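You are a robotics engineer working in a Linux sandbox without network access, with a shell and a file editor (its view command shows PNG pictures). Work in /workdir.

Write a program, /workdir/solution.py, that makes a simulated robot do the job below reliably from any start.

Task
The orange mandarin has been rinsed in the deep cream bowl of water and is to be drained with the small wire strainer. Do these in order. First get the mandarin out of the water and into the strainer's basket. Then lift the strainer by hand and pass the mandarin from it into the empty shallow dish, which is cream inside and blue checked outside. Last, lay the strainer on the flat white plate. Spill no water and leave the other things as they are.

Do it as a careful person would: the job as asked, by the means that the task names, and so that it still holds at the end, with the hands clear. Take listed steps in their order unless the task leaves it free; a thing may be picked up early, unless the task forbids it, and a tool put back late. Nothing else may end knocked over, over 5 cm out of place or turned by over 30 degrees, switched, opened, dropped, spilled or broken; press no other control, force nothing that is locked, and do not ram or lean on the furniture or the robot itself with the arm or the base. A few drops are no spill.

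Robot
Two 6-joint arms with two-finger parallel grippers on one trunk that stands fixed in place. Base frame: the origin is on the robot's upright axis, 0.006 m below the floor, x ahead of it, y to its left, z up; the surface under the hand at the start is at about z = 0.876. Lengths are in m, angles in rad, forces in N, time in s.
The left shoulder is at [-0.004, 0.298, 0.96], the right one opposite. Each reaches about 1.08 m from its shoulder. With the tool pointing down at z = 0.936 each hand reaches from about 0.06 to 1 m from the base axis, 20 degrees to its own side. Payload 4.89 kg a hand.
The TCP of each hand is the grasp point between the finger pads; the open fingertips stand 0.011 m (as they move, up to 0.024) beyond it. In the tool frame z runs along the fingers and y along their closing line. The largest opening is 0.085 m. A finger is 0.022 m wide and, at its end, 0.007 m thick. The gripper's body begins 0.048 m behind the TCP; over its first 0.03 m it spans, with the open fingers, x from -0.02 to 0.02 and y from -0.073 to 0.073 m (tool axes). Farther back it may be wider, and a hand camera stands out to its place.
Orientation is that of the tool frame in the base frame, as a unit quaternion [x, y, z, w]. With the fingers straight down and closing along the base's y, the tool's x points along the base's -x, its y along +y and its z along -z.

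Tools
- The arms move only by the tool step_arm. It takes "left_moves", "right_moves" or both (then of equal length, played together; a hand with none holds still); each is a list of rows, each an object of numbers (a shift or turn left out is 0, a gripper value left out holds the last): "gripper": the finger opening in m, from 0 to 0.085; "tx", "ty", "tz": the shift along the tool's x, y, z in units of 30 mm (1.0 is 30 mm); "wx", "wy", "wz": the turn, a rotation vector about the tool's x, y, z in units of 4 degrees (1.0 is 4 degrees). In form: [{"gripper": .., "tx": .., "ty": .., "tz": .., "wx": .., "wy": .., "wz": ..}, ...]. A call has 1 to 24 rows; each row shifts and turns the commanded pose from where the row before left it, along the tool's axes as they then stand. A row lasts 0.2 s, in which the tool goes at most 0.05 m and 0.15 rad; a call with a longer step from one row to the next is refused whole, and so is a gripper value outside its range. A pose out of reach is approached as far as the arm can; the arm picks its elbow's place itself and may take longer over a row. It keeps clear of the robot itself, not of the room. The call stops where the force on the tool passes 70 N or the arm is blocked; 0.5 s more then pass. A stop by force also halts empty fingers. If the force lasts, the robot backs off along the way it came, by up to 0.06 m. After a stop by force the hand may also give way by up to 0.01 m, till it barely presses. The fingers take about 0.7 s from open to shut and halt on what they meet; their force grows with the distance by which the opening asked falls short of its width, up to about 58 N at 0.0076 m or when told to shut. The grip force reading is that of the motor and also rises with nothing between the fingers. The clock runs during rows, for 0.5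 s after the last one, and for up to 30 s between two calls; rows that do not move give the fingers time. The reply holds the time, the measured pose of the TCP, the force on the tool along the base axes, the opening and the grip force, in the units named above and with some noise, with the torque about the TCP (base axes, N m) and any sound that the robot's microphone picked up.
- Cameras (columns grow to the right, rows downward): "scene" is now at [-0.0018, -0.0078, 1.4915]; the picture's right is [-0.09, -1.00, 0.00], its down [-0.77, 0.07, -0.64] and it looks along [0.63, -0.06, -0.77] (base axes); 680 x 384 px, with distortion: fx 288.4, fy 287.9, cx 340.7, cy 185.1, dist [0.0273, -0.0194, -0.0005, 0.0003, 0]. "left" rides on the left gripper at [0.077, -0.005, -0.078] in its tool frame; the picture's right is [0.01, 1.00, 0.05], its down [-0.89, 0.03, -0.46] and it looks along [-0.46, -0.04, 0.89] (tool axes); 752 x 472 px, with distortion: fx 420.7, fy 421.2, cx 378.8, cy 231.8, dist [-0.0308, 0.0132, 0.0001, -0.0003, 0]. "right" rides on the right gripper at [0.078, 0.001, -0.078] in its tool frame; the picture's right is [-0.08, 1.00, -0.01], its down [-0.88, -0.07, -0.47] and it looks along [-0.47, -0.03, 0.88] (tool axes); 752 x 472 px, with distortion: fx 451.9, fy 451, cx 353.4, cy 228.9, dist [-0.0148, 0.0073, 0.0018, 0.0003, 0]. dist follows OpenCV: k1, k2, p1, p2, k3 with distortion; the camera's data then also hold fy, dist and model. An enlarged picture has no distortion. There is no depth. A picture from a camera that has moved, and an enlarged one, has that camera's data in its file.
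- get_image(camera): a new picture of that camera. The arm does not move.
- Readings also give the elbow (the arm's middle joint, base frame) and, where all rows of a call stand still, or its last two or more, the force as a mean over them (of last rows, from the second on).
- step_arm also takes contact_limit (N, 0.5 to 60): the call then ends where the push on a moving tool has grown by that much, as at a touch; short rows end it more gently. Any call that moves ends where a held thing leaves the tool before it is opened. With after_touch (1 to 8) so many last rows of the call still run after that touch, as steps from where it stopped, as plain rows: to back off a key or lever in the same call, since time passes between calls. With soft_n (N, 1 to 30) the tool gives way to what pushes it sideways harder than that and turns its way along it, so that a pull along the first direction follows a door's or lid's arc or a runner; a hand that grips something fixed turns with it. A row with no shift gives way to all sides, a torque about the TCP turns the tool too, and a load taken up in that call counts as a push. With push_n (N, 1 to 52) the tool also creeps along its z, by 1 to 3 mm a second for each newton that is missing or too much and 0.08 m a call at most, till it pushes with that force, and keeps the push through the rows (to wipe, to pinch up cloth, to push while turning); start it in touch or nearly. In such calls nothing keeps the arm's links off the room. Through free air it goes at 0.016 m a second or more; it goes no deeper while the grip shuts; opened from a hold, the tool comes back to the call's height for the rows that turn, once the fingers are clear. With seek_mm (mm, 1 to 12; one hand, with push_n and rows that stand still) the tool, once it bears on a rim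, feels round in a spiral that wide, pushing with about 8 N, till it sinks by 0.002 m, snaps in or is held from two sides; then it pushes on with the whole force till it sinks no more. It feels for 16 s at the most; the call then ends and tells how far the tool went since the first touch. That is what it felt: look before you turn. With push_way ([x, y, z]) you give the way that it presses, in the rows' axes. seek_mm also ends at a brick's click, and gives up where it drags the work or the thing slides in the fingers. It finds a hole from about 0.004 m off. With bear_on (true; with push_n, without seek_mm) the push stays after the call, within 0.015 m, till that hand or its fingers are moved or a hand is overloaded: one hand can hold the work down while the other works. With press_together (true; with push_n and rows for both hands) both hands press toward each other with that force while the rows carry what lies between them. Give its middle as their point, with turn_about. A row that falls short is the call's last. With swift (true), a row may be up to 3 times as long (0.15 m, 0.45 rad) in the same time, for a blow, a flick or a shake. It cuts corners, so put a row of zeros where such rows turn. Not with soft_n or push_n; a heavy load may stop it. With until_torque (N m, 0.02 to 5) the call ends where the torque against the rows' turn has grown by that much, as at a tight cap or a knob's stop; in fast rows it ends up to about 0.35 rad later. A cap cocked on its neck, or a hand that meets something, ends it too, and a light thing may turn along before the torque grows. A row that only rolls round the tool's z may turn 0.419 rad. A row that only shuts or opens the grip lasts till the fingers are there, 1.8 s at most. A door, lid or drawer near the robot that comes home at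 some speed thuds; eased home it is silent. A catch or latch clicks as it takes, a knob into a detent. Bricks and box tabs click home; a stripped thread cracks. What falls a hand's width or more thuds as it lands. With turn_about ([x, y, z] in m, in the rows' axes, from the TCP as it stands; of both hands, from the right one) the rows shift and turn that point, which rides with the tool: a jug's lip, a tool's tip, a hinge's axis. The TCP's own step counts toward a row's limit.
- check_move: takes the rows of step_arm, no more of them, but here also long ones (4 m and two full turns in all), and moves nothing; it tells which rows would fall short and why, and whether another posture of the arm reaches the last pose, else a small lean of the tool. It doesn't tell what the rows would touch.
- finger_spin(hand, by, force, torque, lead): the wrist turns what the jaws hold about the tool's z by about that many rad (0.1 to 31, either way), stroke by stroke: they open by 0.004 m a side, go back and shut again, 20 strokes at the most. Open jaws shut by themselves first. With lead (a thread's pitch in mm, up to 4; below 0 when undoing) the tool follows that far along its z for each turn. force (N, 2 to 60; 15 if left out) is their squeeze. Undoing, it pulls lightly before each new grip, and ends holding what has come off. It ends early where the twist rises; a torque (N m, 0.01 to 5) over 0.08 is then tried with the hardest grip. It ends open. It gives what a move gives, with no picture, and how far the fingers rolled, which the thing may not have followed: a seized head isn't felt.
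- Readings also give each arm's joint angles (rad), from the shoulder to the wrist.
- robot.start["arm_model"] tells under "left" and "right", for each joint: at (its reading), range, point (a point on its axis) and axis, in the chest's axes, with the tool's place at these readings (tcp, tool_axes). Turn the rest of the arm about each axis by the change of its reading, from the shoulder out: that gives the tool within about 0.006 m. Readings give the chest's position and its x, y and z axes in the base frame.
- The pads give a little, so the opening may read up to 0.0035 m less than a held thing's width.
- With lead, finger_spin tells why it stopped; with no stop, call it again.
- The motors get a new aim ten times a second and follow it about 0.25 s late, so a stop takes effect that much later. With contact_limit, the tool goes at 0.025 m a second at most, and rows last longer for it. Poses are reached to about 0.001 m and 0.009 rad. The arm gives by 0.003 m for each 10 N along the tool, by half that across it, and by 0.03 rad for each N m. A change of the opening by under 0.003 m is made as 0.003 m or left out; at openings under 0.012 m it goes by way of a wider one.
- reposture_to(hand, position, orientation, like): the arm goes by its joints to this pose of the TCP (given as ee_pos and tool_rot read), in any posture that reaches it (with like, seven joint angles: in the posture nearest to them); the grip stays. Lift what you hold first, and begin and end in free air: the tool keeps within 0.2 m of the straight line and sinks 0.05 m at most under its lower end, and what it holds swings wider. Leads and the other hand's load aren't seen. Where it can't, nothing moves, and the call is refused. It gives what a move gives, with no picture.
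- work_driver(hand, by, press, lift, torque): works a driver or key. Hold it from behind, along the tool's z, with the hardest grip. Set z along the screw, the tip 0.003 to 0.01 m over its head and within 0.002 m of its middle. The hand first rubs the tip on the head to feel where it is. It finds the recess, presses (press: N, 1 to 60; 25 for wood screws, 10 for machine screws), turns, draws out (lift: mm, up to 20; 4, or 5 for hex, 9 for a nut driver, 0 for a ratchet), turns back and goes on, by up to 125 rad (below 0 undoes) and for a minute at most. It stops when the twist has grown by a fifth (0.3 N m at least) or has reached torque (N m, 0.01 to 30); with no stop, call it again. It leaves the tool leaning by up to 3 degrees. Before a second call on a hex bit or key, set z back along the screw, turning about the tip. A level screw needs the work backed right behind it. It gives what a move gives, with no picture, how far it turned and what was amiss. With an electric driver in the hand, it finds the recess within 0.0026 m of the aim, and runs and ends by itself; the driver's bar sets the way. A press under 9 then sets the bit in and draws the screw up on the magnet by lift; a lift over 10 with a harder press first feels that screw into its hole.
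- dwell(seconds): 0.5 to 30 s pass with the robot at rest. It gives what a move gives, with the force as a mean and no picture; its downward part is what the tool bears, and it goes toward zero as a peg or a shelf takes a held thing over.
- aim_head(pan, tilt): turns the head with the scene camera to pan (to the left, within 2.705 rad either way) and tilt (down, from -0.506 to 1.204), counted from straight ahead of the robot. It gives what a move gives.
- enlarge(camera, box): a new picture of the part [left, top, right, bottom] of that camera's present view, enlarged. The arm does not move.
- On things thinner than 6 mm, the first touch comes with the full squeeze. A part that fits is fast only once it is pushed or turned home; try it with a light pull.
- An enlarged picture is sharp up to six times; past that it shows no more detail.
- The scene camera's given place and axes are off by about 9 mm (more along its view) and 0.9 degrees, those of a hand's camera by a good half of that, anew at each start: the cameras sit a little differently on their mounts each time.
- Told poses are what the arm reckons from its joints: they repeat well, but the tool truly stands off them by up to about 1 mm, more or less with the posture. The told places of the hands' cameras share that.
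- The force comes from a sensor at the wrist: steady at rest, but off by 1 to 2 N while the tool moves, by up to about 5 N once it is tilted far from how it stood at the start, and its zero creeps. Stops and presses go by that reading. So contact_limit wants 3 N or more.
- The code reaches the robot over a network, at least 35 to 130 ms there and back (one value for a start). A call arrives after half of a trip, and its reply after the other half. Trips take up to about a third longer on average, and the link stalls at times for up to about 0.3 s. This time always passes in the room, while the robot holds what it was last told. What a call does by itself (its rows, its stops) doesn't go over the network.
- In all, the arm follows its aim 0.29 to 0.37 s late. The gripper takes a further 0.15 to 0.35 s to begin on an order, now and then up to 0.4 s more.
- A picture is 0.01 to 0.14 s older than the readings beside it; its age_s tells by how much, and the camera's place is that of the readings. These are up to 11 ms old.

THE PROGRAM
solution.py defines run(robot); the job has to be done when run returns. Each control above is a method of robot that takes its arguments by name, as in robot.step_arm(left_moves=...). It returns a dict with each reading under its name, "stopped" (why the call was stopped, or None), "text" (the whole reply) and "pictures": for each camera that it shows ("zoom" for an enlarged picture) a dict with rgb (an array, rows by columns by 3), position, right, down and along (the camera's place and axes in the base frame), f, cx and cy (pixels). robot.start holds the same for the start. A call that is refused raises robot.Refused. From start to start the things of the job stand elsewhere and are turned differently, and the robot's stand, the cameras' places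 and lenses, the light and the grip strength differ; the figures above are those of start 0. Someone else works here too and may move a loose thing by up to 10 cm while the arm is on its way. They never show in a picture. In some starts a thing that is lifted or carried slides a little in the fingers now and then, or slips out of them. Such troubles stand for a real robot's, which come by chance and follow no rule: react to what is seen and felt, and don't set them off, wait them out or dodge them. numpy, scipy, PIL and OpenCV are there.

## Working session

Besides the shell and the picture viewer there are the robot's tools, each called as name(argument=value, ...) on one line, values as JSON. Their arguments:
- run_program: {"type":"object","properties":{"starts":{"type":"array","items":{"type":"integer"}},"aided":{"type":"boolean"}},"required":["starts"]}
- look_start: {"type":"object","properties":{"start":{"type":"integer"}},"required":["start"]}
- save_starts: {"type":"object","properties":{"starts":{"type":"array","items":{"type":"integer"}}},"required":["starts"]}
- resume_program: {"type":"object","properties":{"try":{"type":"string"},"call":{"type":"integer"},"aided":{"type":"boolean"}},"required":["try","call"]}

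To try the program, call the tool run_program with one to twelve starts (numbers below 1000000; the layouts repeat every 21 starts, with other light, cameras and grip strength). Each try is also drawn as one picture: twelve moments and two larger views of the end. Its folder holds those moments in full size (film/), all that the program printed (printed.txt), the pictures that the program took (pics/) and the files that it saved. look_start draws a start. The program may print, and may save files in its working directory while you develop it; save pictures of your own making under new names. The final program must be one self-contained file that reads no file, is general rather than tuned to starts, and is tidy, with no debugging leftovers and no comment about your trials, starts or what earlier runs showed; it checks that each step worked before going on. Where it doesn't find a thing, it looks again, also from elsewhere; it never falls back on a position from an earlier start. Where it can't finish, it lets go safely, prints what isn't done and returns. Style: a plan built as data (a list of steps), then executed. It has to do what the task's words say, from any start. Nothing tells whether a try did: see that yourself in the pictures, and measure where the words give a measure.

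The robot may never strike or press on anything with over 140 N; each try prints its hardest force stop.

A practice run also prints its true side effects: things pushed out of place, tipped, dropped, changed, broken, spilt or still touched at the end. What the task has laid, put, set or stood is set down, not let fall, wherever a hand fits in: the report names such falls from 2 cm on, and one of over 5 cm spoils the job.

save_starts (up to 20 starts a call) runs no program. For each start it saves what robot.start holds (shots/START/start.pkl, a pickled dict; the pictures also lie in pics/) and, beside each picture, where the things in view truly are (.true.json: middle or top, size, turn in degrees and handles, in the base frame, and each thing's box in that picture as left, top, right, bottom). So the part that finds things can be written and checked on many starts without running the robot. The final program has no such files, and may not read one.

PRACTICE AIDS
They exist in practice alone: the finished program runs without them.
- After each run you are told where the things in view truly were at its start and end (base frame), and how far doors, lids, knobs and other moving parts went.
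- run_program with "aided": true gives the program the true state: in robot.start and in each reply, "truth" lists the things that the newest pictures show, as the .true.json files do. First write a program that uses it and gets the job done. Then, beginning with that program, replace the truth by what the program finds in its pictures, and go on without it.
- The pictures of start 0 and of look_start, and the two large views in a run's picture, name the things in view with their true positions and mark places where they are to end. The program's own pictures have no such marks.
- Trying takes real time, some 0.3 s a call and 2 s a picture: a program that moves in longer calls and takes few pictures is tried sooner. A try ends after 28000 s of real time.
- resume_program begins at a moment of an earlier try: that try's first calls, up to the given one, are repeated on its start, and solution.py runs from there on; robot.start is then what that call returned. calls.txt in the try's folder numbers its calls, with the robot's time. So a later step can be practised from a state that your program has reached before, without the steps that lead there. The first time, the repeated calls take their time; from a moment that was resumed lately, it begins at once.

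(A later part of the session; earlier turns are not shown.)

run_program(starts=[1053,1054,1055,1056,1057,1058,1059,1060,1061,1062], aided=true)

```text
start 1053: the program ran to its end; ended at 181 s after 114 calls; force stops 2, the hardest at 85 N; side effects: none; picture: runs/046_start1053/film.png
truly, at the start (base frame, m): mandarin middle [0.457, 0.22, 0.906], turned -83.0 degrees; tea strainer middle [0.532, -0.268, 0.899], turned -171.0 degrees; checked dish middle [0.5, -0.066, 0.89], turned 22.0 degrees; side plate middle [0.676, 0.406, 0.885], turned 159.0 degrees; cereal bowl middle [0.457, 0.22, 0.909], turned -83.0 degrees; tea bag middle [0.642, 0.182, 0.878]; enamel mug middle [0.664, 0.078, 0.915], turned 143.0 degrees; tea bag middle [0.646, 0.246, 0.878]; sponge middle [0.61, -0.455, 0.891]; enamel mug middle [0.71, -0.06, 0.915], turned -169.0 degrees; sugar bowl lid middle [0.867, 0.045, 0.95], turned -104.0 degrees; milk pan middle [0.796, -0.358, 0.924], turned 46.0 degrees; sugar bowl middle [0.867, 0.045, 0.907], turned -104.0 degrees
truly, at the end (base frame, m): mandarin middle [0.486, -0.082, 0.902], turned -7.0 degrees; tea strainer middle [0.669, 0.402, 0.909], turned 30.0 degrees; checked dish middle [0.5, -0.066, 0.89], turned 21.0 degrees; side plate middle [0.676, 0.406, 0.885], turned 159.0 degrees; dial middle [0.705, 0.656, 0.923], turned to 0.0 degrees (shut 0.0, open 355.0); cereal bowl middle [0.457, 0.22, 0.909], turned -83.0 degrees; kitchen timer middle [0.705, 0.656, 0.892], turned -81.0 degrees; utensil drawer middle [0.509, 0.421, 0.746], slid to 0.0 (shut 0.0, open 0.36); pepper shaker middle [0.774, 0.67, 0.92], turned -91.0 degrees; tea bag middle [0.646, 0.246, 0.878]
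truly, parts that move: dial turns from 0 (shut) to 355 (open) degrees: 0 at the start, 0 to 0 on the way, 0 at the end; utensil drawer slides from 0 (shut) to 360 (open) mm: 0 at the start, 0 to 0 on the way, 0 at the end; linen drawer slides from 0 (shut) to 360 (open) mm: 0 at the start, 0 to 0 on the way, 0 at the end; main switch turns from 0 (shut) to 48 (open) degrees: 48 at the start, 48 to 48 on the way, 48 at the end; water pump switch turns from 0 (shut) to 48 (open) degrees: 48 at the start, 48 to 48 on the way, 48 at the end; fridge switch turns from 0 (shut) to 48 (open) degrees: 48 at the start, 48 to 48 on the way, 48 at the end; bench light switch turns from 0 (shut) to 48 (open) degrees: 48 at the start, 48 to 48 on the way, 48 at the end; washing-up liquid pump slides from 0 (shut) to 13 (open) mm: -0 at the start, -0 to -0 on the way, -0 at the end
the right hand fell short | the right hand fell short | the right hand fell short | the right hand fell short | the right hand fell short | the right hand fell short | the right hand fell short | the right hand fell short | stopped in row 4 (left hand): the force on the tool passed its | the right hand fell short | stopped in row 2 (left hand): the force on the tool passed its | Not done: take the mandarin; set the mandarin in the basket; l | cpu 13 pics 41

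start 1054: the program ran to its end; ended at 216 s after 112 calls; force stops 0; side effects: none; picture: runs/046_start1054/film.png
truly, at the start (base frame, m): mandarin middle [0.493, 0.228, 0.9], turned -97.0 degrees; tea strainer middle [0.455, -0.2, 0.893], turned 156.0 degrees; checked dish middle [0.415, 0.047, 0.885], turned 176.0 degrees; side plate middle [0.781, 0.356, 0.879], turned 150.0 degrees; tea bag middle [0.645, 0.291, 0.872]; cereal bowl middle [0.493, 0.228, 0.903], turned -97.0 degrees; tea bag middle [0.644, 0.226, 0.872]; enamel mug middle [0.679, 0.134, 0.909], turned -174.0 degrees; sugar bowl lid middle [0.875, 0.132, 0.941], turned -68.0 degrees; lid middle [0.998, 0.32, 1.079], turned -119.0 degrees; sugar bowl middle [0.875, 0.132, 0.9], turned -68.0 degrees; washing-up liquid pump middle [0.992, 0.435, 1.041], slid to -0.0 (shut 0.0, open 0.013); enamel mug middle [0.671, -0.027, 0.909], turned -131.0 degrees; utensil drawer middle [0.498, 0.458, 0.74], slid to 0.0 (shut 0.0, open 0.36); still water bottle middle [0.998, 0.32, 0.976], turned -119.0 degrees; dial middle [0.623, 0.694, 0.917], turned to 0.0 degrees (shut 0.0, open 355.0)
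truly, at the end (base frame, m): mandarin middle [0.39, 0.027, 0.897], turned -3.0 degrees; tea strainer middle [0.779, 0.362, 0.903], turned -75.0 degrees; checked dish middle [0.405, 0.041, 0.885], turned 176.0 degrees; side plate middle [0.78, 0.356, 0.879], turned 149.0 degrees; cereal bowl middle [0.493, 0.228, 0.903], turned -97.0 degrees; draining board middle [0.621, -0.65, 0.874], turned -87.0 degrees; dial middle [0.623, 0.694, 0.917], turned to 0.0 degrees (shut 0.0, open 355.0)
truly, parts that move: washing-up liquid pump slides from 0 (shut) to 13 (open) mm: -0 at the start, -0 to -0 on the way, -0 at the end; utensil drawer slides from 0 (shut) to 360 (open) mm: 0 at the start, 0 to 0 on the way, 0 at the end; dial turns from 0 (shut) to 355 (open) degrees: 0 at the start, 0 to 0 on the way, 0 at the end; linen drawer slides from 0 (shut) to 360 (open) mm: 0 at the start, 0 to 0 on the way, 0 at the end
Done. | cpu 13 pics 43

start 1055: the program ran to its end; ended at 208 s after 112 calls; force stops 0; side effects: none; picture: runs/046_start1055/film.png
truly, at the start (base frame, m): mandarin middle [0.457, 0.228, 0.906], turned -90.0 degrees; tea strainer middle [0.455, -0.231, 0.898], turned 153.0 degrees; checked dish middle [0.43, 0.038, 0.89], turned -72.0 degrees; side plate middle [0.786, 0.272, 0.885], turned -80.0 degrees; cereal bowl middle [0.457, 0.229, 0.909], turned -90.0 degrees; enamel mug middle [0.668, 0.147, 0.915], turned 153.0 degrees; tea bag middle [0.647, 0.22, 0.878]; tea bag middle [0.644, 0.285, 0.878]; enamel mug middle [0.651, -0.013, 0.915], turned -170.0 degrees; sugar bowl lid middle [0.865, 0.063, 0.946], turned -83.0 degrees; sponge middle [0.72, -0.442, 0.891]
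truly, at the end (base frame, m): mandarin middle [0.41, 0.036, 0.902], turned -51.0 degrees; tea strainer middle [0.787, 0.278, 0.909], turned -89.0 degrees; checked dish middle [0.427, 0.037, 0.89], turned -72.0 degrees; side plate middle [0.786, 0.272, 0.885], turned -80.0 degrees; cereal bowl middle [0.457, 0.228, 0.909], turned -90.0 degrees; dial middle [0.618, 0.664, 0.923], turned to 0.0 degrees (shut 0.0, open 355.0); kitchen timer middle [0.618, 0.664, 0.892], turned -102.0 degrees; draining board middle [0.669, -0.657, 0.88], turned -84.0 degrees
truly, parts that move: dial turns from 0 (shut) to 355 (open) degrees: 0 at the start, 0 to 0 on the way, 0 at the end; utensil drawer slides from 0 (shut) to 360 (open) mm: 0 at the start, 0 to 0 on the way, 0 at the end; linen drawer slides from 0 (shut) to 360 (open) mm: 0 at the start, 0 to 0 on the way, 0 at the end; washing-up liquid pump slides from 0 (shut) to 13 (open) mm: -0 at the start, -0 to -0 on the way, -0 at the end
Done. | cpu 14 pics 43

start 1056: the program ran to its end; ended at 173 s after 94 calls; force stops 0; side effects: none; picture: runs/046_start1056/film.png
truly, at the start (base frame, m): mandarin middle [0.489, 0.149, 0.892], turned -94.0 degrees; tea strainer middle [0.431, -0.289, 0.885], turned 174.0 degrees; checked dish middle [0.396, -0.112, 0.877], turned -91.0 degrees; side plate middle [0.818, 0.19, 0.871], turned -69.0 degrees; cereal bowl middle [0.489, 0.149, 0.895], turned -94.0 degrees; enamel mug middle [0.637, -0.017, 0.901], turned 172.0 degrees; tea bag middle [0.641, 0.122, 0.864]; tea bag middle [0.651, 0.186, 0.864]; sponge middle [0.597, -0.511, 0.88]; enamel mug middle [0.681, -0.127, 0.901], turned -172.0 degrees; milk pan middle [0.691, -0.408, 0.91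], turned 90.0 degrees
truly, at the end (base frame, m): mandarin middle [0.395, -0.123, 0.889], turned 37.0 degrees; tea strainer middle [0.817, 0.187, 0.895], turned 59.0 degrees; checked dish middle [0.399, -0.111, 0.877], turned -90.0 degrees; side plate middle [0.818, 0.19, 0.871], turned -69.0 degrees; draining board middle [0.487, -0.741, 0.867], turned -96.0 degrees; sponge middle [0.597, -0.511, 0.88]
truly, parts that move: utensil drawer slides from 0 (shut) to 360 (open) mm: 0 at the start, 0 to 0 on the way, 0 at the end; dial turns from 0 (shut) to 355 (open) degrees: 0 at the start, 0 to 0 on the way, 0 at the end; linen drawer slides from 0 (shut) to 360 (open) mm: 0 at the start, 0 to 0 on the way, 0 at the end; washing-up liquid pump slides from 0 (shut) to 13 (open) mm: -0 at the start, -0 to -0 on the way, -0 at the end
Done. | cpu 11 pics 39

start 1057: the program ran to its end; ended at 291 s after 163 calls; force stops 0; side effects: mandarin broken; picture: runs/046_start1057/film.png
truly, at the start (base frame, m): mandarin middle [0.434, 0.284, 0.905], turned -96.0 degrees; tea strainer middle [0.547, -0.17, 0.898], turned 116.0 degrees; checked dish middle [0.386, 0.007, 0.89], turned -87.0 degrees; side plate middle [0.69, 0.476, 0.884], turned 162.0 degrees; cereal bowl middle [0.434, 0.284, 0.908], turned -96.0 degrees; enamel mug middle [0.61, 0.164, 0.914], turned 155.0 degrees; sponge middle [0.67, -0.387, 0.892]; tea bag middle [0.62, 0.254, 0.878]; milk pan middle [0.736, -0.287, 0.923], turned 116.0 degrees; tea bag middle [0.619, 0.319, 0.878]; enamel mug middle [0.729, 0.018, 0.914], turned -178.0 degrees; linen drawer middle [0.509, -0.191, 0.745], slid to 0.0 (shut 0.0, open 0.36)
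truly, at the end (base frame, m): mandarin middle [0.465, -0.215, 0.919], turned 50.0 degrees; tea strainer middle [0.484, -0.177, 0.899], turned -118.0 degrees; checked dish middle [0.386, 0.007, 0.89], turned -87.0 degrees; side plate middle [0.69, 0.476, 0.884], turned 162.0 degrees; cereal bowl middle [0.434, 0.284, 0.908], turned -96.0 degrees; draining board middle [0.611, -0.623, 0.88], turned -86.0 degrees; tea bag middle [0.619, 0.319, 0.878]; left igniter button middle [0.501, -0.886, 0.871], slid to -0.0 (shut 0.0, open 0.003)
truly, parts that move: linen drawer slides from 0 (shut) to 360 (open) mm: 0 at the start, 0 to 0 on the way, 0 at the end; left igniter button slides from 0 (shut) to 3 (open) mm: -0 at the start, -0 to -0 on the way, -0 at the end; utensil drawer slides from 0 (shut) to 360 (open) mm: 0 at the start, 0 to 0 on the way, 0 at the end; dial turns from 0 (shut) to 355 (open) degrees: 0 at the start, 0 to 0 on the way, 0 at the end; aisle light switch turns from 0 (shut) to 48 (open) degrees: -0 at the start, -0 to -0 on the way, -0 at the end
stopped in row 3 (left hand): the held thing left the tool; th | the mandarin is no longer in the hand | the floor of the dish wasn't felt | the floor of the dish wasn't felt | the floor of the dish wasn't felt | the floor of the dish wasn't felt | the floor of the dish wasn't felt | the floor of the dish wasn't felt | the floor of the dish wasn't felt | Not done: tip the mandarin into the dish; take the strainer in | cpu 16 pics 69

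start 1058: the program ran to its end; ended at 219 s after 115 calls; force stops 0; side effects: none; picture: runs/046_start1058/film.png
truly, at the start (base frame, m): mandarin middle [0.472, 0.24, 0.904], turned -95.0 degrees; tea strainer middle [0.546, -0.201, 0.897], turned 76.0 degrees; checked dish middle [0.462, 0.035, 0.888], turned 101.0 degrees; side plate middle [0.762, 0.51, 0.883], turned 62.0 degrees; cereal bowl middle [0.472, 0.24, 0.907], turned -95.0 degrees; tea bag middle [0.629, 0.234, 0.876]; tea bag middle [0.627, 0.299, 0.876]; enamel mug middle [0.667, 0.073, 0.913], turned -145.0 degrees; sugar bowl lid middle [0.806, 0.145, 0.944], turned -98.0 degrees
truly, at the end (base frame, m): mandarin middle [0.447, 0.034, 0.9], turned -151.0 degrees; tea strainer middle [0.76, 0.514, 0.907], turned -61.0 degrees; checked dish middle [0.463, 0.035, 0.888], turned 103.0 degrees; side plate middle [0.762, 0.51, 0.883], turned 62.0 degrees; cereal bowl middle [0.472, 0.24, 0.907], turned -95.0 degrees; draining board middle [0.637, -0.642, 0.878], turned -85.0 degrees; dial middle [0.63, 0.699, 0.921], turned to 0.0 degrees (shut 0.0, open 355.0); tea bag middle [0.627, 0.299, 0.876]
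truly, parts that move: dial turns from 0 (shut) to 355 (open) degrees: 0 at the start, 0 to 0 on the way, 0 at the end; utensil drawer slides from 0 (shut) to 360 (open) mm: 0 at the start, 0 to 0 on the way, 0 at the end; linen drawer slides from 0 (shut) to 360 (open) mm: 0 at the start, 0 to 0 on the way, 0 at the end; main switch turns from 0 (shut) to 48 (open) degrees: 48 at the start, 48 to 48 on the way, 48 at the end; water pump switch turns from 0 (shut) to 48 (open) degrees: 48 at the start, 48 to 48 on the way, 48 at the end; washing-up liquid pump slides from 0 (shut) to 13 (open) mm: -0 at the start, -0 to -0 on the way, -0 at the end; spray bottle trigger turns from 0 (shut) to 20 (open) degrees: -0 at the start, -0 to -0 on the way, -0 at the end
Done. | cpu 14 pics 44

start 1059: the program ran to its end; ended at 219 s after 116 calls; force stops 0; side effects: none; picture: runs/046_start1059/film.png
truly, at the start (base frame, m): mandarin middle [0.503, 0.207, 0.895], turned -90.0 degrees; tea strainer middle [0.52, -0.113, 0.887], turned 138.0 degrees; checked dish middle [0.428, 0.059, 0.879], turned -82.0 degrees; side plate middle [0.81, 0.47, 0.873], turned 75.0 degrees; cereal bowl middle [0.503, 0.207, 0.897], turned -90.0 degrees; tea bag middle [0.66, 0.283, 0.867]; tea bag middle [0.662, 0.218, 0.867]; enamel mug middle [0.686, -0.038, 0.903], turned -110.0 degrees; enamel mug middle [0.703, 0.138, 0.903], turned -174.0 degrees; kettle lid middle [0.913, -0.128, 0.976], turned 75.0 degrees; utensil drawer middle [0.508, 0.445, 0.734], slid to 0.0 (shut 0.0, open 0.36); linen drawer middle [0.559, -0.228, 0.734], slid to 0.0 (shut 0.0, open 0.36); sponge middle [0.723, -0.444, 0.88]
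truly, at the end (base frame, m): mandarin middle [0.419, 0.053, 0.891], turned -64.0 degrees; tea strainer middle [0.809, 0.477, 0.897], turned -74.0 degrees; checked dish middle [0.43, 0.06, 0.879], turned -82.0 degrees; side plate middle [0.81, 0.47, 0.873], turned 75.0 degrees; cereal bowl middle [0.503, 0.207, 0.897], turned -90.0 degrees
truly, parts that move: utensil drawer slides from 0 (shut) to 360 (open) mm: 0 at the start, 0 to 0 on the way, 0 at the end; linen drawer slides from 0 (shut) to 360 (open) mm: 0 at the start, 0 to 0 on the way, 0 at the end; dial turns from 0 (shut) to 355 (open) degrees: 0 at the start, 0 to 0 on the way, 0 at the end; washing-up liquid pump slides from 0 (shut) to 13 (open) mm: -0 at the start, -0 to -0 on the way, -0 at the end; spray bottle trigger turns from 0 (shut) to 20 (open) degrees: -0 at the start, -0 to -0 on the way, -0 at the end
Done. | cpu 13 pics 44

start 1060: the program ran to its end; ended at 229 s after 118 calls; force stops 0; side effects: none; picture: runs/046_start1060/film.png
truly, at the start (base frame, m): mandarin middle [0.508, 0.229, 0.91], turned -98.0 degrees; tea strainer middle [0.579, -0.146, 0.902], turned 75.0 degrees; checked dish middle [0.439, 0.044, 0.894], turned 40.0 degrees; side plate middle [0.845, 0.327, 0.888], turned 79.0 degrees; cereal bowl middle [0.508, 0.229, 0.912], turned -98.0 degrees; tea bag middle [0.684, 0.303, 0.882]; tea bag middle [0.683, 0.238, 0.882]; enamel mug middle [0.764, 0.156, 0.918], turned -158.0 degrees; milk pan middle [0.806, -0.284, 0.925], turned 68.0 degrees; enamel mug middle [0.754, -0.024, 0.918], turned -130.0 degrees; sponge middle [0.72, -0.425, 0.896]; salt shaker middle [0.811, 0.608, 0.926], turned -106.0 degrees; linen drawer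 middle [0.565, -0.204, 0.749], slid to 0.0 (shut 0.0, open 0.36); lid middle [1.023, 0.319, 1.088], turned -36.0 degrees; utensil drawer middle [0.537, 0.47, 0.749], slid to 0.0 (shut 0.0, open 0.36)
truly, at the end (base frame, m): mandarin middle [0.435, 0.031, 0.906], turned -131.0 degrees; tea strainer middle [0.843, 0.329, 0.913], turned -60.0 degrees; checked dish middle [0.441, 0.04, 0.894], turned 41.0 degrees; side plate middle [0.845, 0.327, 0.888], turned 79.0 degrees; cereal bowl middle [0.508, 0.229, 0.912], turned -98.0 degrees; draining board middle [0.66, -0.638, 0.884], turned -87.0 degrees
truly, parts that move: linen drawer slides from 0 (shut) to 360 (open) mm: 0 at the start, 0 to 0 on the way, 0 at the end; utensil drawer slides from 0 (shut) to 360 (open) mm: 0 at the start, 0 to 0 on the way, 0 at the end; dial turns from 0 (shut) to 355 (open) degrees: 0 at the start, 0 to 0 on the way, 0 at the end; main switch turns from 0 (shut) to 48 (open) degrees: 48 at the start, 48 to 48 on the way, 48 at the end; water pump switch turns from 0 (shut) to 48 (open) degrees: 48 at the start, 48 to 48 on the way, 48 at the end; fridge switch turns from 0 (shut) to 48 (open) degrees: 48 at the start, 48 to 48 on the way, 48 at the end; washing-up liquid pump slides from 0 (shut) to 13 (open) mm: -0 at the start, -0 to -0 on the way, -0 at the end
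Done. | cpu 14 pics 45

start 1061: the program ran to its end; ended at 165 s after 95 calls; force stops 0; side effects: none; picture: runs/046_start1061/film.png
truly, at the start (base frame, m): mandarin middle [0.583, 0.182, 0.894], turned -77.0 degrees; tea strainer middle [0.512, -0.178, 0.887], turned -77.0 degrees; checked dish middle [0.506, 0.024, 0.878], turned 87.0 degrees; side plate middle [0.892, 0.24, 0.873], turned -37.0 degrees; enamel mug middle [0.723, -0.128, 0.903], turned -140.0 degrees; cereal bowl middle [0.583, 0.182, 0.897], turned -77.0 degrees; sponge middle [0.69, -0.508, 0.879]; linen drawer middle [0.559, -0.27, 0.734], slid to 0.0 (shut 0.0, open 0.36); tea bag middle [0.728, 0.157, 0.866]; enamel mug middle [0.708, 0.047, 0.903], turned 141.0 degrees; tea bag middle [0.735, 0.221, 0.866]; kettle lid middle [0.923, -0.22, 0.976], turned 153.0 degrees; stove kettle middle [0.935, -0.227, 0.955], turned 153.0 degrees; milk pan middle [0.834, -0.43, 0.91], turned 116.0 degrees
truly, at the end (base frame, m): mandarin middle [0.511, 0.002, 0.89], turned -151.0 degrees; tea strainer middle [0.888, 0.249, 0.897], turned -60.0 degrees; checked dish middle [0.508, 0.021, 0.878], turned 88.0 degrees; side plate middle [0.892, 0.24, 0.873], turned -37.0 degrees; draining board middle [0.605, -0.711, 0.868], turned -94.0 degrees
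truly, parts that move: linen drawer slides from 0 (shut) to 360 (open) mm: 0 at the start, 0 to 0 on the way, 0 at the end; utensil drawer slides from 0 (shut) to 360 (open) mm: 0 at the start, 0 to 0 on the way, 0 at the end; dial turns from 0 (shut) to 355 (open) degrees: 0 at the start, 0 to 0 on the way, 0 at the end; washing-up liquid pump slides from 0 (shut) to 13 (open) mm: -0 at the start, -0 to -0 on the way, -0 at the end
Done. | cpu 12 pics 39

start 1062: the program ran to its end; ended at 211 s after 113 calls; force stops 0; side effects: none; picture: runs/046_start1062/film.png
truly, at the start (base frame, m): mandarin middle [0.509, 0.208, 0.901], turned -71.0 degrees; tea strainer middle [0.511, -0.236, 0.894], turned 136.0 degrees; checked dish middle [0.549, -0.004, 0.885], turned 22.0 degrees; side plate middle [0.732, 0.47, 0.88], turned 75.0 degrees; cereal bowl middle [0.509, 0.208, 0.904], turned -71.0 degrees; enamel mug middle [0.668, 0.099, 0.91], turned -149.0 degrees; tea bag middle [0.669, 0.212, 0.873]; tea bag middle [0.668, 0.277, 0.873]; enamel mug middle [0.728, -0.075, 0.91], turned -153.0 degrees; sugar bowl lid middle [0.891, 0.143, 0.947], turned -103.0 degrees; sugar bowl middle [0.891, 0.143, 0.903], turned -103.0 degrees
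truly, at the end (base frame, m): mandarin middle [0.536, -0.006, 0.897], turned -59.0 degrees; tea strainer middle [0.73, 0.473, 0.904], turned -60.0 degrees; checked dish middle [0.551, -0.004, 0.885], turned 22.0 degrees; side plate middle [0.732, 0.47, 0.88], turned 75.0 degrees; cereal bowl middle [0.509, 0.208, 0.904], turned -71.0 degrees; dial middle [0.67, 0.64, 0.918], turned to 0.0 degrees (shut 0.0, open 355.0)
truly, parts that move: dial turns from 0 (shut) to 355 (open) degrees: 0 at the start, 0 to 0 on the way, 0 at the end; utensil drawer slides from 0 (shut) to 360 (open) mm: 0 at the start, 0 to 0 on the way, 0 at the end; linen drawer slides from 0 (shut) to 360 (open) mm: 0 at the start, 0 to 0 on the way, 0 at the end; washing-up liquid pump slides from 0 (shut) to 13 (open) mm: -0 at the start, -0 to -0 on the way, -0 at the end; spray bottle trigger turns from 0 (shut) to 20 (open) degrees: -0 at the start, -0 to -0 on the way, -0 at the end
Done. | cpu 13 pics 44
```

```bash
cd /workdir && grep -v "^ *pic" runs/046_start1053/log.txt | cut -c1-230 | awk '/step: tip/{f=1} f' | head -150
```

```text
step: tip the mandarin into the dish
  choose the dish right 0.00 of 16
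  carry strainer low 5 5 5 5 5 5 5 5 5 5 5 5 5 5 5 6 6 6 6 6 6 [(28, 'checked dish'), (39, 'milk pan'), (62, 'enamel mug')]
      truth mandarin [0.458, -0.094, 0.975] yaw -106.0 tilt 21
      truth strainer [0.498, -0.07, 0.966] yaw -151.0 tilt 18
    #63 t100 right rows 14 [0.5265, -0.0532, 0.9815] w 0.0179 61.1 F [0.2, 1.1, -1.6] q6 -0.066 
    #64 pic 28 right
  grip strainer [68.6 0.0 38.4] [20.2 0.0 -0.0] err [2.4 1.7 -0.1] None
  spot dish True [499.3 -65.1 905.4] err [-0.7 0.9 15.4] [(0.94, 1.0)]
    #65 pic 29 right
  grip strainer [68.6 0.0 38.4] [20.2 0.0 -0.0] err [2.4 1.7 -0.1] None
      truth mandarin [0.509, -0.06, 0.968] yaw -100.0 tilt 26
      truth strainer [0.547, -0.037, 0.986] yaw -151.0 tilt 50
    #66 t103 right rows 10 [0.5659, -0.0263, 1.0162] w 0.0179 61.1 F [0.0, -0.7, -1.4] q6 -0.073 
    #67 pic 30 right
  grip strainer [63.4 0.0 51.2] [31.2 0.0 -0.0] err [2.9 1.4 -1.0] None
  spot dish True [498.8 -65.5 905.4] err [-1.2 0.5 15.4] [(0.87, 1.0)]
      truth mandarin [0.51, -0.06, 0.929] yaw -100.0 tilt 26
      truth strainer [0.547, -0.037, 0.947] yaw -151.0 tilt 50
    #68 t106 right rows 8 [0.5661, -0.0264, 0.9772] w 0.0179 61.2 F [0.2, -0.2, -0.8] q6 -0.073 
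    #69 t107 right rows 20 [0.5665, -0.0257, 0.9762] w 0.0179 60.8 F [0.4, -0.8, 0.9] q6 -0.073 stopped in row 4 (right hand): the force on the tool changed by as much as was asked; the 
      truth strainer [0.547, -0.038, 0.948] yaw -151.0 tilt 51
    #70 t108 right rows 1 [0.5651, -0.0268, 0.9787] w 0.0179 61.2 F [0.3, -0.6, -1.4] q6 -0.075 
      truth mandarin [0.533, -0.047, 0.944] yaw -79.0 tilt 57
      truth strainer [0.556, -0.033, 0.984] yaw -156.0 tilt 84
      truth dish [0.505, -0.064, 0.89] yaw 22.0 tilt 0
    #71 t114 right rows 24 [0.5578, -0.0323, 1.0209] w 0.0179 60.8 F [0.2, -3.3, -1.2] q6 -0.082 
      truth mandarin [0.486, -0.082, 0.903] yaw -7.0 tilt 177
      truth strainer [0.541, -0.042, 0.993] yaw 32.0 tilt 110
      truth dish [0.5, -0.066, 0.89] yaw 21.0 tilt 0
    #72 t118 right rows 19 [0.5279, -0.0493, 1.0269] w 0.0179 61.8 F [0.7, -5.2, 1.0] q6 -0.056 
      truth strainer [0.541, -0.042, 1.054] yaw 32.0 tilt 111
    #73 t121 right rows 13 [0.5281, -0.0498, 1.0876] w 0.0179 61.4 F [0.5, -5.7, 0.4] q6 -0.056 
      truth strainer [0.499, -0.065, 0.999] yaw -150.0 tilt 26
    #74 t126 right rows 19 [0.5269, -0.0486, 1.0177] w 0.0179 61.5 F [0.3, 1.6, -0.1] q6 -0.07 
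  carry strainer low 8 8 8 8 8 8 8 8 8 8 8 [(48, 'checked dish'), (89, 'cereal bowl'), (92, 'enamel mug')]
      truth strainer [0.439, 0.039, 0.999] yaw -150.0 tilt 26
    #75 t128 right rows 9 [0.4667, 0.0556, 1.0177] w 0.0179 61.6 F [-0.1, 0.8, -0.3] q6 0.098 
    #76 pic 31 right
  grip strainer [63.4 0.0 51.2] [31.2 0.0 -0.0] err [2.1 1.7 -2.1] [(0.83, 1.0)]
    #77 pic 32 right
  grip strainer [63.4 0.0 51.2] [31.2 0.0 -0.0] err [2.1 1.7 -2.1] [(0.81, 1.0)]
  spot dish True [499.3 -64.1 905.4] err [-0.7 1.9 15.4] [(0.98, 0.99)]
  spot mandarin True [486.5 -82.9 902.4] err [0.5 -0.9 0.4] in dish [(0.98, 0.99)]
step: take the strainer in a hand that reaches the plate
    #78 pic 33 right
  grip strainer [63.4 0.0 51.2] [31.2 0.0 -0.0] err [2.1 1.7 -2.1] [(0.81, 1.0)]
    #79 pic 34 right
  grip strainer [63.4 0.0 51.2] [31.2 0.0 -0.0] err [2.1 1.7 -2.1] [(0.82, 1.0)]
step: lay the strainer on the plate
  choose the plate right 2.88 of 2
  carry strainer low 8 8 8 8 8 8 8 8 9 12 15 16 16 16 9 10 10 10 10 10 10 [(55, 'cereal bowl'), (68, 'checked dish'), (73, 'enamel mug')]
      truth strainer [0.545, 0.184, 1.069] yaw -55.0 tilt 20
    #80 t135 right rows 24 [0.5236, 0.2124, 1.0827] w 0.0179 62.2 F [-0.1, -0.4, -1.3] q6 -1.236 
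      truth strainer [0.67, 0.404, 0.998] yaw 30.0 tilt 10
    #81 t140 right rows 19 [0.6375, 0.3861, 1.0054] w 0.0179 61.5 F [-0.1, -4.0, 0.5] q6 -2.876 
    #82 pic 35 right
  grip strainer [63.4 0.0 51.2] [31.2 0.0 -0.0] err [-2.1 -0.3 -1.5] [(0.82, 1.0)]
  spot plate True [675.3 405.7 895.4] err [-0.7 -0.3 10.4] [(1.0, 1.0)]
      truth strainer [0.672, 0.403, 0.93] yaw 29.0 tilt 10
    #83 t144 right rows 15 [0.6394, 0.3846, 0.937] w 0.0179 61.8 F [0.0, -3.8, 0.8] q6 -2.878 
      truth strainer [0.671, 0.403, 0.912] yaw 29.0 tilt 10
    #84 t148 right rows 24 [0.6386, 0.3849, 0.9192] w 0.0179 61.9 F [0.1, -4.2, 2.2] q6 -2.878 stopped in row 18 (right hand): the force on the tool changed by as much as was asked; the
      truth strainer [0.669, 0.402, 0.909] yaw 30.0 tilt 5
    #85 t150 right rows 5 [0.6386, 0.3848, 0.9191] w 0.0368 0.0 F [0.2, -3.7, 1.0] q6 -2.878 
    #86 t152 right rows 1 [0.6386, 0.3848, 0.9191] w 0.04 0.0 F [0.2, -4.0, 1.0] q6 -2.878 
    #87 t154 right rows 6 [0.6221, 0.3745, 0.9425] w 0.04 0.0 F [0.6, -3.6, 0.9] q6 -2.873 
    #88 t156 right rows 5 [0.622, 0.3748, 0.9922] w 0.04 0.0 F [0.1, -3.8, 0.2] q6 -2.871 
  choose the viewpoint left 0.30 of 44
    #89 t157 right rows 24 [0.6135, 0.3488, 1.0201] w 0.04 0.0 F [0.2, -3.6, 0.7] q6 -3.063 
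    #90 t159 right rows 18 [0.5167, 0.4765, 1.0729] w 0.04 0.0 F [0.2, -3.8, 0.9] q6 -2.911 
Setback: the right hand fell short
    #91 pic 36 right
  spot mandarin False  None
    #92 pic 37 scene
    #93 pic 38 scene
  spot mandarin False  None
    #94 pic 39 scene
  spot mandarin False  None
    #95 pic 40 scene
  spot mandarin False  None
    #96 t161 right rows 24 [0.5127, 0.4517, 1.0766] w 0.04 0.1 F [0.7, -3.2, 0.9] q6 -3.058 
    #97 t162 right rows 17 [0.4858, 0.4761, 1.0821] w 0.04 0.1 F [0.3, -3.3, 0.9] q6 -3.023 
Setback: the right hand fell short
  choose the viewpoint left 0.31 of 45
    #98 t163 right rows 24 [0.4889, 0.466, 1.0841] w 0.04 0.1 F [0.4, -2.8, 1.0] q6 -3.06 
    #99 t164 right rows 12 [0.4814, 0.4743, 1.0868] w 0.04 0.1 F [0.6, -3.4, 1.1] q6 -3.047 
Setback: the right hand fell short
step: take the mandarin
  choose the viewpoint left 0.31 of 45
    #100 t166 right rows 24 [0.4827, 0.4682, 1.0883] w 0.04 0.1 F [0.5, -2.6, 1.2] q6 -3.06 
    #101 t166 right rows 11 [0.4786, 0.4733, 1.0904] w 0.04 0.1 F [0.3, -3.4, 1.1] q6 -3.054 
Setback: the right hand fell short
step: take the mandarin
  choose the viewpoint left 0.31 of 45
    #102 t168 right rows 24 [0.4761, 0.4671, 1.0914] w 0.04 0.0 F [0.5, -2.7, 0.9] q6 -3.061 
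    #103 t168 right rows 10 [0.4718, 0.47, 1.092] w 0.04 0.0 F [0.5, -3.1, 1.2] q6 -3.056 
Setback: the right hand fell short
step: take the mandarin
  choose the viewpoint left 0.31 of 45
    #104 t170 right rows 24 [0.4691, 0.4635, 1.0927] w 0.04 0.1 F [0.5, -2.6, 1.4] q6 -3.06 
    #105 t171 right rows 10 [0.4635, 0.4677, 1.094] w 0.04 0.2 F [0.4, -3.1, 1.2] q6 -3.053 
Setback: the right hand fell short
step: take the mandarin
  choose the viewpoint left 0.31 of 45
    #106 t172 right rows 24 [0.4609, 0.4614, 1.0946] w 0.04 0.0 F [0.3, -2.7, 1.0] q6 -3.061 
    #107 t173 right rows 10 [0.4529, 0.4675, 1.0962] w 0.04 0.0 F [1.0, -4.1, 0.8] q6 -3.051 
Setback: the right hand fell short
step: take the mandarin
  choose the viewpoint left 0.31 of 45
    #108 t174 right rows 24 [0.4508, 0.4609, 1.0972] w 0.04 0.0 F [0.3, -2.2, 1.3] q6 -3.06 
    #109 t175 right rows 10 [0.4429, 0.468, 1.0997] w 0.04 0.0 F [2.9, -5.7, 0.2] q6 -3.049 
Setback: the right hand fell short
step: take the mandarin
  choose the viewpoint left 0.31 of 45
    #110 t176 right rows 24 [0.4395, 0.4614, 1.099] w 0.0397 0.1 F [0.9, -1.3, -1.0] q6 -3.058 
    #111 t177 right rows 10 [0.4179, 0.4918, 1.1063] w 0.04 0.1 F [0.8, -2.2, 1.6] q6 -3.023 stopped in row 4 (left hand): the force on the tool passed its limit at 85 N (the readings
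Setback: stopped in row 4 (left hand): the force on the tool passed its limit at 85 N (the readings are from after the stop) (hand on the other arm); the commanded pose is now the measured one
step: take the mandarin
  choose the viewpoint left 0.32 of 45
    #112 t178 right rows 24 [0.4207, 0.4791, 1.1102] w 0.04 0.0 F [0.5, -2.7, 1.2] q6 -3.056 
    #113 t180 right rows 11 [0.4082, 0.5271, 1.1294] w 0.04 0.0 F [2.5, -67.1, -19.1] q6 -3.044 
Setback: the right hand fell short
    #114 t180 left rows 4 [0.3738, 0.5058, 1.2269] w 0.0128 0.1 F [-4.5, 2.2, 9.6] q6 -0.719 stopped in row 2 (left hand): the force on the tool passed its limit at 78 N (the readings
Setback: stopped in row 2 (left hand): the force on the tool passed its limit at 78 N (the readings are from after the stop) (hand on the other arm); the commanded pose is now the measured one
Not done: take the mandarin; set the mandarin in the basket; lift the strainer; tip the mandarin into the dish; take the strainer in a hand that reaches the plate; lay the strainer on the plate
```

View /workdir/runs/046_start1053/film.png

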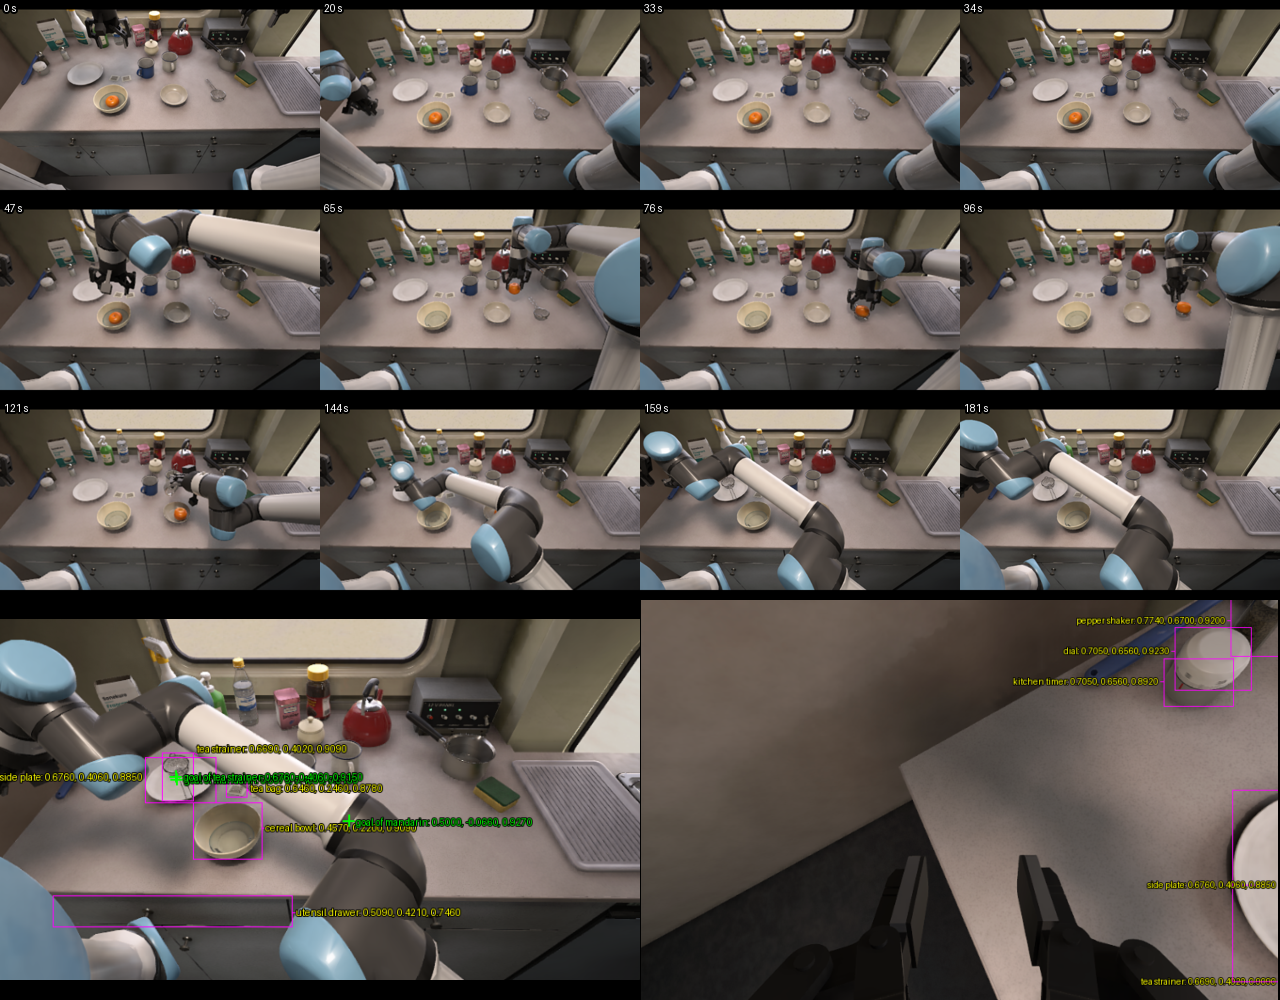

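```bash
cd /workdir && grep -v "^ *pic" runs/046_start1057/log.txt | cut -c1-210 | awk '/step: take the mandarin/{f=1} f' | head -135; cat runs/046_start1057/printed.txt | tail -3; ls runs/046_start1057
```

```text
step: take the mandarin
  choose the viewpoint right 0.51 of 67
    #31 t42 right rows 16 [0.5362, -0.1437, 1.1148] w 0.0851 0.0 F [0.1, -0.7, -0.6] q6 0.311 
    #32 pic 18 right
  spot strainer True [547.1 -169.2 898.0] err [0.1 0.8 -0.0] ypr [115.9 -13.9 -1.9] [(np.float32(0.28), 1.0), (0.94, 1.0), (0.0, 1.0), (0.19, 1.0)]
    #33 t44 left rows 1 [0.3808, 0.4803, 1.1997] w 0.0771 0.1 F [0.1, 0.0, -0.6] q6 -0.609 
  choose the viewpoint left 0.24 of 22
    #34 t48 right rows 16 [0.3593, -0.6203, 1.197] w 0.0851 0.1 F [-0.5, -0.1, -0.4] q6 -0.974 
    #35 t50 left rows 8 [0.4342, 0.2812, 1.1312] w 0.0771 0.2 F [0.3, 0.2, -0.1] q6 0.194 
    #36 pic 19 left
  spot bowl True [434.4 284.5 941.3] err [0.4 0.5 33.3] [(0.92, 1.0)]
  spot mandarin True [434.7 285.3 906.3] err [0.7 1.3 1.3] in bowl [(0.92, 1.0)]
  choose the mandarin left 0.03 of 44
    #37 t54 left rows 11 [0.4351, 0.2853, 1.0015] w 0.0771 0.0 F [-0.2, -0.2, 0.1] q6 1.223 
    #38 pic 20 left
  spot bowl True [434.6 285.3 941.3] err [0.6 1.3 33.3] [(0.97, 1.01)]
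  spot mandarin True [434.5 285.5 906.3] err [0.5 1.5 1.3] in bowl [(0.97, 1.01)]
    #39 t58 left rows 18 [0.4343, 0.2851, 0.9169] w 0.0771 0.1 F [0.3, -0.2, -0.7] q6 1.23 
    #40 t60 left rows 1 [0.4344, 0.285, 0.9183] w 0.0502 39.5 F [1.3, 0.1, 4.4] q6 1.225 
    #41 t61 left rows 12 [0.4338, 0.2851, 0.9285] w 0.0555 0.0 F [0.2, 0.5, -1.1] q6 1.225 stopped in row 3 (left hand): the held thing left the tool; the commanded pose is now the 
Setback: stopped in row 3 (left hand): the held thing left the tool; the commanded pose is now the measured one
    #42 t64 left rows 11 [0.4335, 0.2851, 1.0254] w 0.0555 0.1 F [0.0, 0.1, -0.8] q6 1.225 
    #43 pic 21 left
Setback: the mandarin is no longer in the hand
step: take the mandarin
  choose the viewpoint right 0.51 of 67
    #44 t67 left rows 12 [0.3797, 0.4799, 1.1992] w 0.0555 0.1 F [0.5, -0.2, -0.5] q6 -0.613 
    #45 t71 right rows 15 [0.5343, -0.1554, 1.118] w 0.0851 0.1 F [0.7, -0.4, -0.7] q6 0.309 
    #46 pic 22 right
  spot strainer True [546.9 -169.1 898.5] err [-0.1 0.9 0.5] ypr [116.0 -14.1 -0.8] [(0.95, 1.0)]
    #47 t72 left rows 1 [0.3796, 0.4799, 1.1994] w 0.0775 0.2 F [0.3, -0.4, -0.5] q6 -0.611 
  choose the viewpoint left 0.24 of 22
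    #48 t76 right rows 15 [0.3614, -0.6211, 1.198] w 0.0851 0.1 F [-0.5, -0.1, -0.8] q6 -0.97 
    #49 t78 left rows 8 [0.4324, 0.281, 1.1596] w 0.0775 0.1 F [-0.5, 0.8, -0.4] q6 0.19 
    #50 pic 23 left
  spot bowl True [434.4 284.5 941.3] err [0.4 0.5 33.3] [(0.94, 1.0)]
  spot mandarin True [434.6 285.2 906.3] err [0.6 1.2 1.3] in bowl [(0.94, 1.0)]
  choose the mandarin left 0.04 of 44
    #51 t82 left rows 11 [0.4348, 0.2854, 1.0011] w 0.0775 0.1 F [0.1, -0.5, -0.2] q6 1.223 
    #52 pic 24 left
  spot bowl True [434.8 285.4 941.3] err [0.8 1.4 33.3] [(0.97, 1.01)]
  spot mandarin True [434.4 285.5 906.3] err [0.4 1.5 1.3] in bowl [(0.97, 1.01)]
    #53 t86 left rows 17 [0.4347, 0.2854, 0.9167] w 0.0775 0.2 F [-0.6, 0.1, -0.1] q6 1.223 
    #54 t88 left rows 1 [0.4347, 0.2853, 0.9168] w 0.0547 0.0 F [-0.4, 0.4, 0.0] q6 1.223 
    #55 t89 left rows 1 [0.4347, 0.2853, 0.9171] w 0.0513 7.0 F [-0.5, 0.3, 0.9] q6 1.232 
    #56 t91 left rows 1 [0.4348, 0.2852, 0.9172] w 0.0505 10.0 F [-0.5, -0.3, 2.1] q6 1.23 
    #57 t93 left rows 1 [0.4352, 0.285, 0.9177] w 0.0471 24.0 F [0.5, -0.7, 3.9] q6 1.23 
      truth mandarin [0.434, 0.283, 0.963] yaw -92.0 tilt 2
    #58 t96 left rows 13 [0.4343, 0.2858, 0.9761] w 0.0475 23.6 F [-0.3, -0.1, -1.8] q6 1.229 
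    #59 pic 25 left
  grip mandarin [-0.3 1.0 11.4]  err [0.5 3.3 1.7] None
step: set the mandarin in the basket
  choose the strainer left 0.69 of 44
  carry mandarin low 9 9 9 9 8 8 8 8 8 8 8 8 8 8 8 8 8 8 8 8 8 [(19, 'cereal bowl'), (48, 'enamel mug'), (60, 'checked dish')]
      truth mandarin [0.529, -0.122, 0.973] yaw -77.0 tilt 14
    #60 t102 left rows 23 [0.5307, -0.115, 0.9876] w 0.0475 17.3 F [-0.4, 0.2, -0.8] q6 2.204 
    #61 pic 26 left
  grip mandarin [-0.3 1.0 11.4]  err [-0.4 9.9 3.7] None
  spot strainer True [547.4 -168.9 898.4] err [0.4 1.1 0.4] ypr [116.2 -14.7 -0.2] [(0.88, 1.0)]
      truth mandarin [0.529, -0.141, 0.937] yaw -76.0 tilt 14
    #62 t105 left rows 9 [0.531, -0.1341, 0.9514] w 0.0475 16.9 F [-0.4, 0.0, -1.0] q6 2.238 
    #63 pic 27 left
  grip mandarin [-0.3 1.0 11.4]  err [-0.3 9.8 3.6] None
  spot strainer True [548.3 -167.5 896.2] err [1.3 2.5 -1.8] ypr [116.7 -14.6 -2.3] [(0.98, 0.99)]
      truth mandarin [0.528, -0.14, 0.928] yaw -76.0 tilt 14
      truth strainer [0.546, -0.171, 0.898] yaw 116.0 tilt 5
    #64 t108 left rows 14 [0.5303, -0.1335, 0.9419] w 0.0475 16.9 F [-0.4, 0.5, 0.3] q6 2.238 stopped in row 11 (left hand): the force on the tool changed by as much as was asked; the 
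      truth mandarin [0.532, -0.108, 0.919] yaw -69.0 tilt 18
      truth strainer [0.55, -0.147, 0.899] yaw 119.0 tilt 3
    #65 t110 left rows 7 [0.5305, -0.1335, 0.942] w 0.0752 0.0 F [-0.2, 0.4, 0.9] q6 2.236 
    #66 t112 left rows 1 [0.5305, -0.1335, 0.942] w 0.0783 0.0 F [-0.4, 0.1, 0.6] q6 2.236 
    #67 t114 left rows 6 [0.5334, -0.1411, 0.9713] w 0.0783 0.0 F [-0.4, 0.5, 0.3] q6 2.239 
    #68 t115 left rows 5 [0.5339, -0.1408, 1.0212] w 0.0783 0.0 F [-0.6, 0.5, -0.1] q6 2.239 
  choose the viewpoint right 0.51 of 67
    #69 t120 left rows 19 [0.3826, 0.4815, 1.1989] w 0.0783 0.0 F [-0.2, -0.8, -0.6] q6 -0.62 
    #70 t124 right rows 15 [0.5352, -0.154, 1.1154] w 0.0851 0.2 F [-0.5, -0.6, -0.7] q6 0.309 
    #71 pic 28 right
  spot strainer True [549.0 -145.8 900.5] err [-2.0 1.2 1.5] ypr [118.2 -12.4 3.8] [(0.31, 1.0), (0.84, 1.0), (0.05, 1.0), (0.03, 1.0)]
  spot strainer True [549.2 -145.8 900.1] err [-1.8 1.2 1.1] ypr [118.2 -12.5 3.6] [(0.84, 1.0)]
  spot mandarin True [530.4 -109.0 924.6] err [-2.6 -1.0 5.6] in strainer [(0.84, 1.0)]
step: lift the strainer
    #72 t126 right rows 1 [0.5351, -0.1542, 1.1155] w 0.0403 0.0 F [-0.6, -0.8, -0.5] q6 0.307 
  choose the strainer right 0.15 of 20
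    #73 t129 right rows 13 [0.5809, -0.2037, 0.96] w 0.0403 0.0 F [-0.5, 0.6, 0.5] q6 0.932 
    #74 pic 29 right
  spot strainer True [550.1 -145.9 899.5] err [-0.9 1.1 0.5] ypr [118.0 -11.6 9.4] [(0.9, 1.0)]
    #75 t133 right rows 13 [0.5657, -0.1739, 0.9087] w 0.0403 0.0 F [-0.8, 0.3, 0.7] q6 1.005 
    #76 pic 30 right
  spot strainer True [550.6 -146.4 898.2] err [-0.4 0.6 -0.8] ypr [118.2 -12.2 -6.8] [(0.94, 1.0)]
    #77 t135 right rows 6 [0.5658, -0.1741, 0.9087] w 0.0179 18.0 F [-0.9, 0.1, 0.8] q6 1.005 
    #78 t137 right rows 1 [0.5657, -0.1741, 0.9088] w 0.0179 73.7 F [-1.1, 0.6, 0.8] q6 1.005 
      truth mandarin [0.533, -0.106, 0.94] yaw -70.0 tilt 21
      truth strainer [0.551, -0.146, 0.923] yaw 118.0 tilt 5
    #79 t139 right rows 6 [0.566, -0.1738, 0.9338] w 0.0179 72.9 F [-0.5, 0.5, -0.3] q6 1.007 
    #80 pic 31 right
  grip strainer [56.5 0.0 56.1] [36.3 0.0 -0.0] err [0.9 -1.2 -6.6] None
step: tip the mandarin into the dish
  choose the dish right 0.49 of 20
  carry strainer low 5 5 5 5 6 6 6 6 6 6 6 [(6, 'milk pan'), (27, 'checked dish'), (96, 'enamel mug')]
      truth mandarin [0.478, -0.122, 0.992] yaw 37.0 tilt 19
      truth strainer [0.51, -0.094, 0.973] yaw -135.0 tilt 3
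    #81 t144 right rows 24 [0.5333, -0.0722, 0.9822] w 0.0179 73.4 F [-0.8, -0.5, -1.2] q6 -0.246 
      truth mandarin [0.383, -0.026, 0.994] yaw 82.0 tilt 18
      truth strainer [0.386, 0.017, 0.974] yaw -90.0 tilt 3
    #82 t148 right rows 17 [0.3863, 0.0484, 0.983] w 0.0179 73.1 F [0.0, -1.4, -1.6] q6 -0.585 
    #83 pic 32 right
  grip strainer [56.5 0.0 56.1] [36.3 0.0 -0.0] err [0.3 0.3 -6.6] None
  spot dish True [385.2 7.4 905.3] err [-0.8 0.4 15.3] [(0.91, 1.0)]
  choose the dish right 0.25 of 20
  carry strainer low 6 [(28, 'checked dish'), (114, 'cereal bowl'), (133, 'enamel mug')]
      truth mandarin [0.383, -0.033, 0.994] yaw 82.0 tilt 18
      truth strainer [0.386, 0.009, 0.973] yaw -90.0 tilt 3
    #84 t150 right rows 4 [0.3859, 0.0411, 0.9823] w 0.0179 73.1 F [0.5, -0.5, -2.0] q6 -0.593 
    #85 pic 33 right
  grip strainer [56.5 0.0 56.1] [36.3 0.0 -0.0] err [0.8 0.8 -7.0] None
  spot dish True [385.0 7.3 905.3] err [-1.0 0.3 15.3] [(0.95, 1.0)]
    #86 pic 34 right
  grip strainer [56.5 0.0 56.1] [36.3 0.0 -0.0] err [0.8 0.8 -6.0] None
      truth mandarin [0.382, 0.014, 0.996] yaw 81.0 tilt 38
      truth strainer [0.385, 0.061, 0.995] yaw -90.0 tilt 26
    #87 t154 right rows 10 [0.3853, 0.0858, 1.0164] w 0.0179 73.6 F [-0.4, -0.8, -1.5] q6 -0.731 
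    #88 pic 35 right
  grip strainer [56.5 0.0 56.1] [36.3 0.0 -0.0] err [0.4 3.8 -5.6] None
  spot dish True [385.2 6.6 905.3] err [-0.8 -0.4 15.3] [(0.76, 1.0), (0.76, 1.0)]
      truth mandarin [0.382, 0.014, 0.956] yaw 81.0 tilt 39
      truth strainer [0.385, 0.061, 0.956] yaw -90.0 tilt 26
    #89 t156 right rows 8 [0.385, 0.0858, 0.9777] w 0.0179 73.8 F [-0.3, -0.4, -1.5] q6 -0.735 
      truth mandarin [0.382, 0.013, 0.933] yaw 80.0 tilt 38
      truth strainer [0.385, 0.06, 0.932] yaw -90.0 tilt 26
    #90 t161 right rows 20 [0.3855, 0.0853, 0.9534] w 0.0179 73.5 F [0.4, -0.4, -1.8] q6 -0.724 
Setback: the floor of the dish wasn't felt
      truth mandarin [0.381, 0.013, 1.051] yaw 80.0 tilt 38
      truth strainer [0.384, 0.06, 1.051] yaw -90.0 tilt 26
    #91 t164 right rows 13 [0.3845, 0.085, 1.0724] w 0.0179 73.4 F [0.1, -1.5, -1.7] q6 -0.724 
    #92 pic 36 right
stopped in row 3 (left hand): the held thing left the tool; th | the mandarin is no longer in the hand | the floor of the dish wasn't felt | the floor of the dish wasn't felt | the floor of the dish wasn't felt | the floor of the dish wasn't felt | the floor of the dish wasn't felt | the floor of the dish wasn't felt | the floor of the dish wasn't felt | Not done: tip the mandarin into the dish; take the strainer in | cpu 16 pics 69
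calls.txt
film
film.png
log.txt
maps.pkl
pics
pics.pkl
printed.txt
solution.py
```

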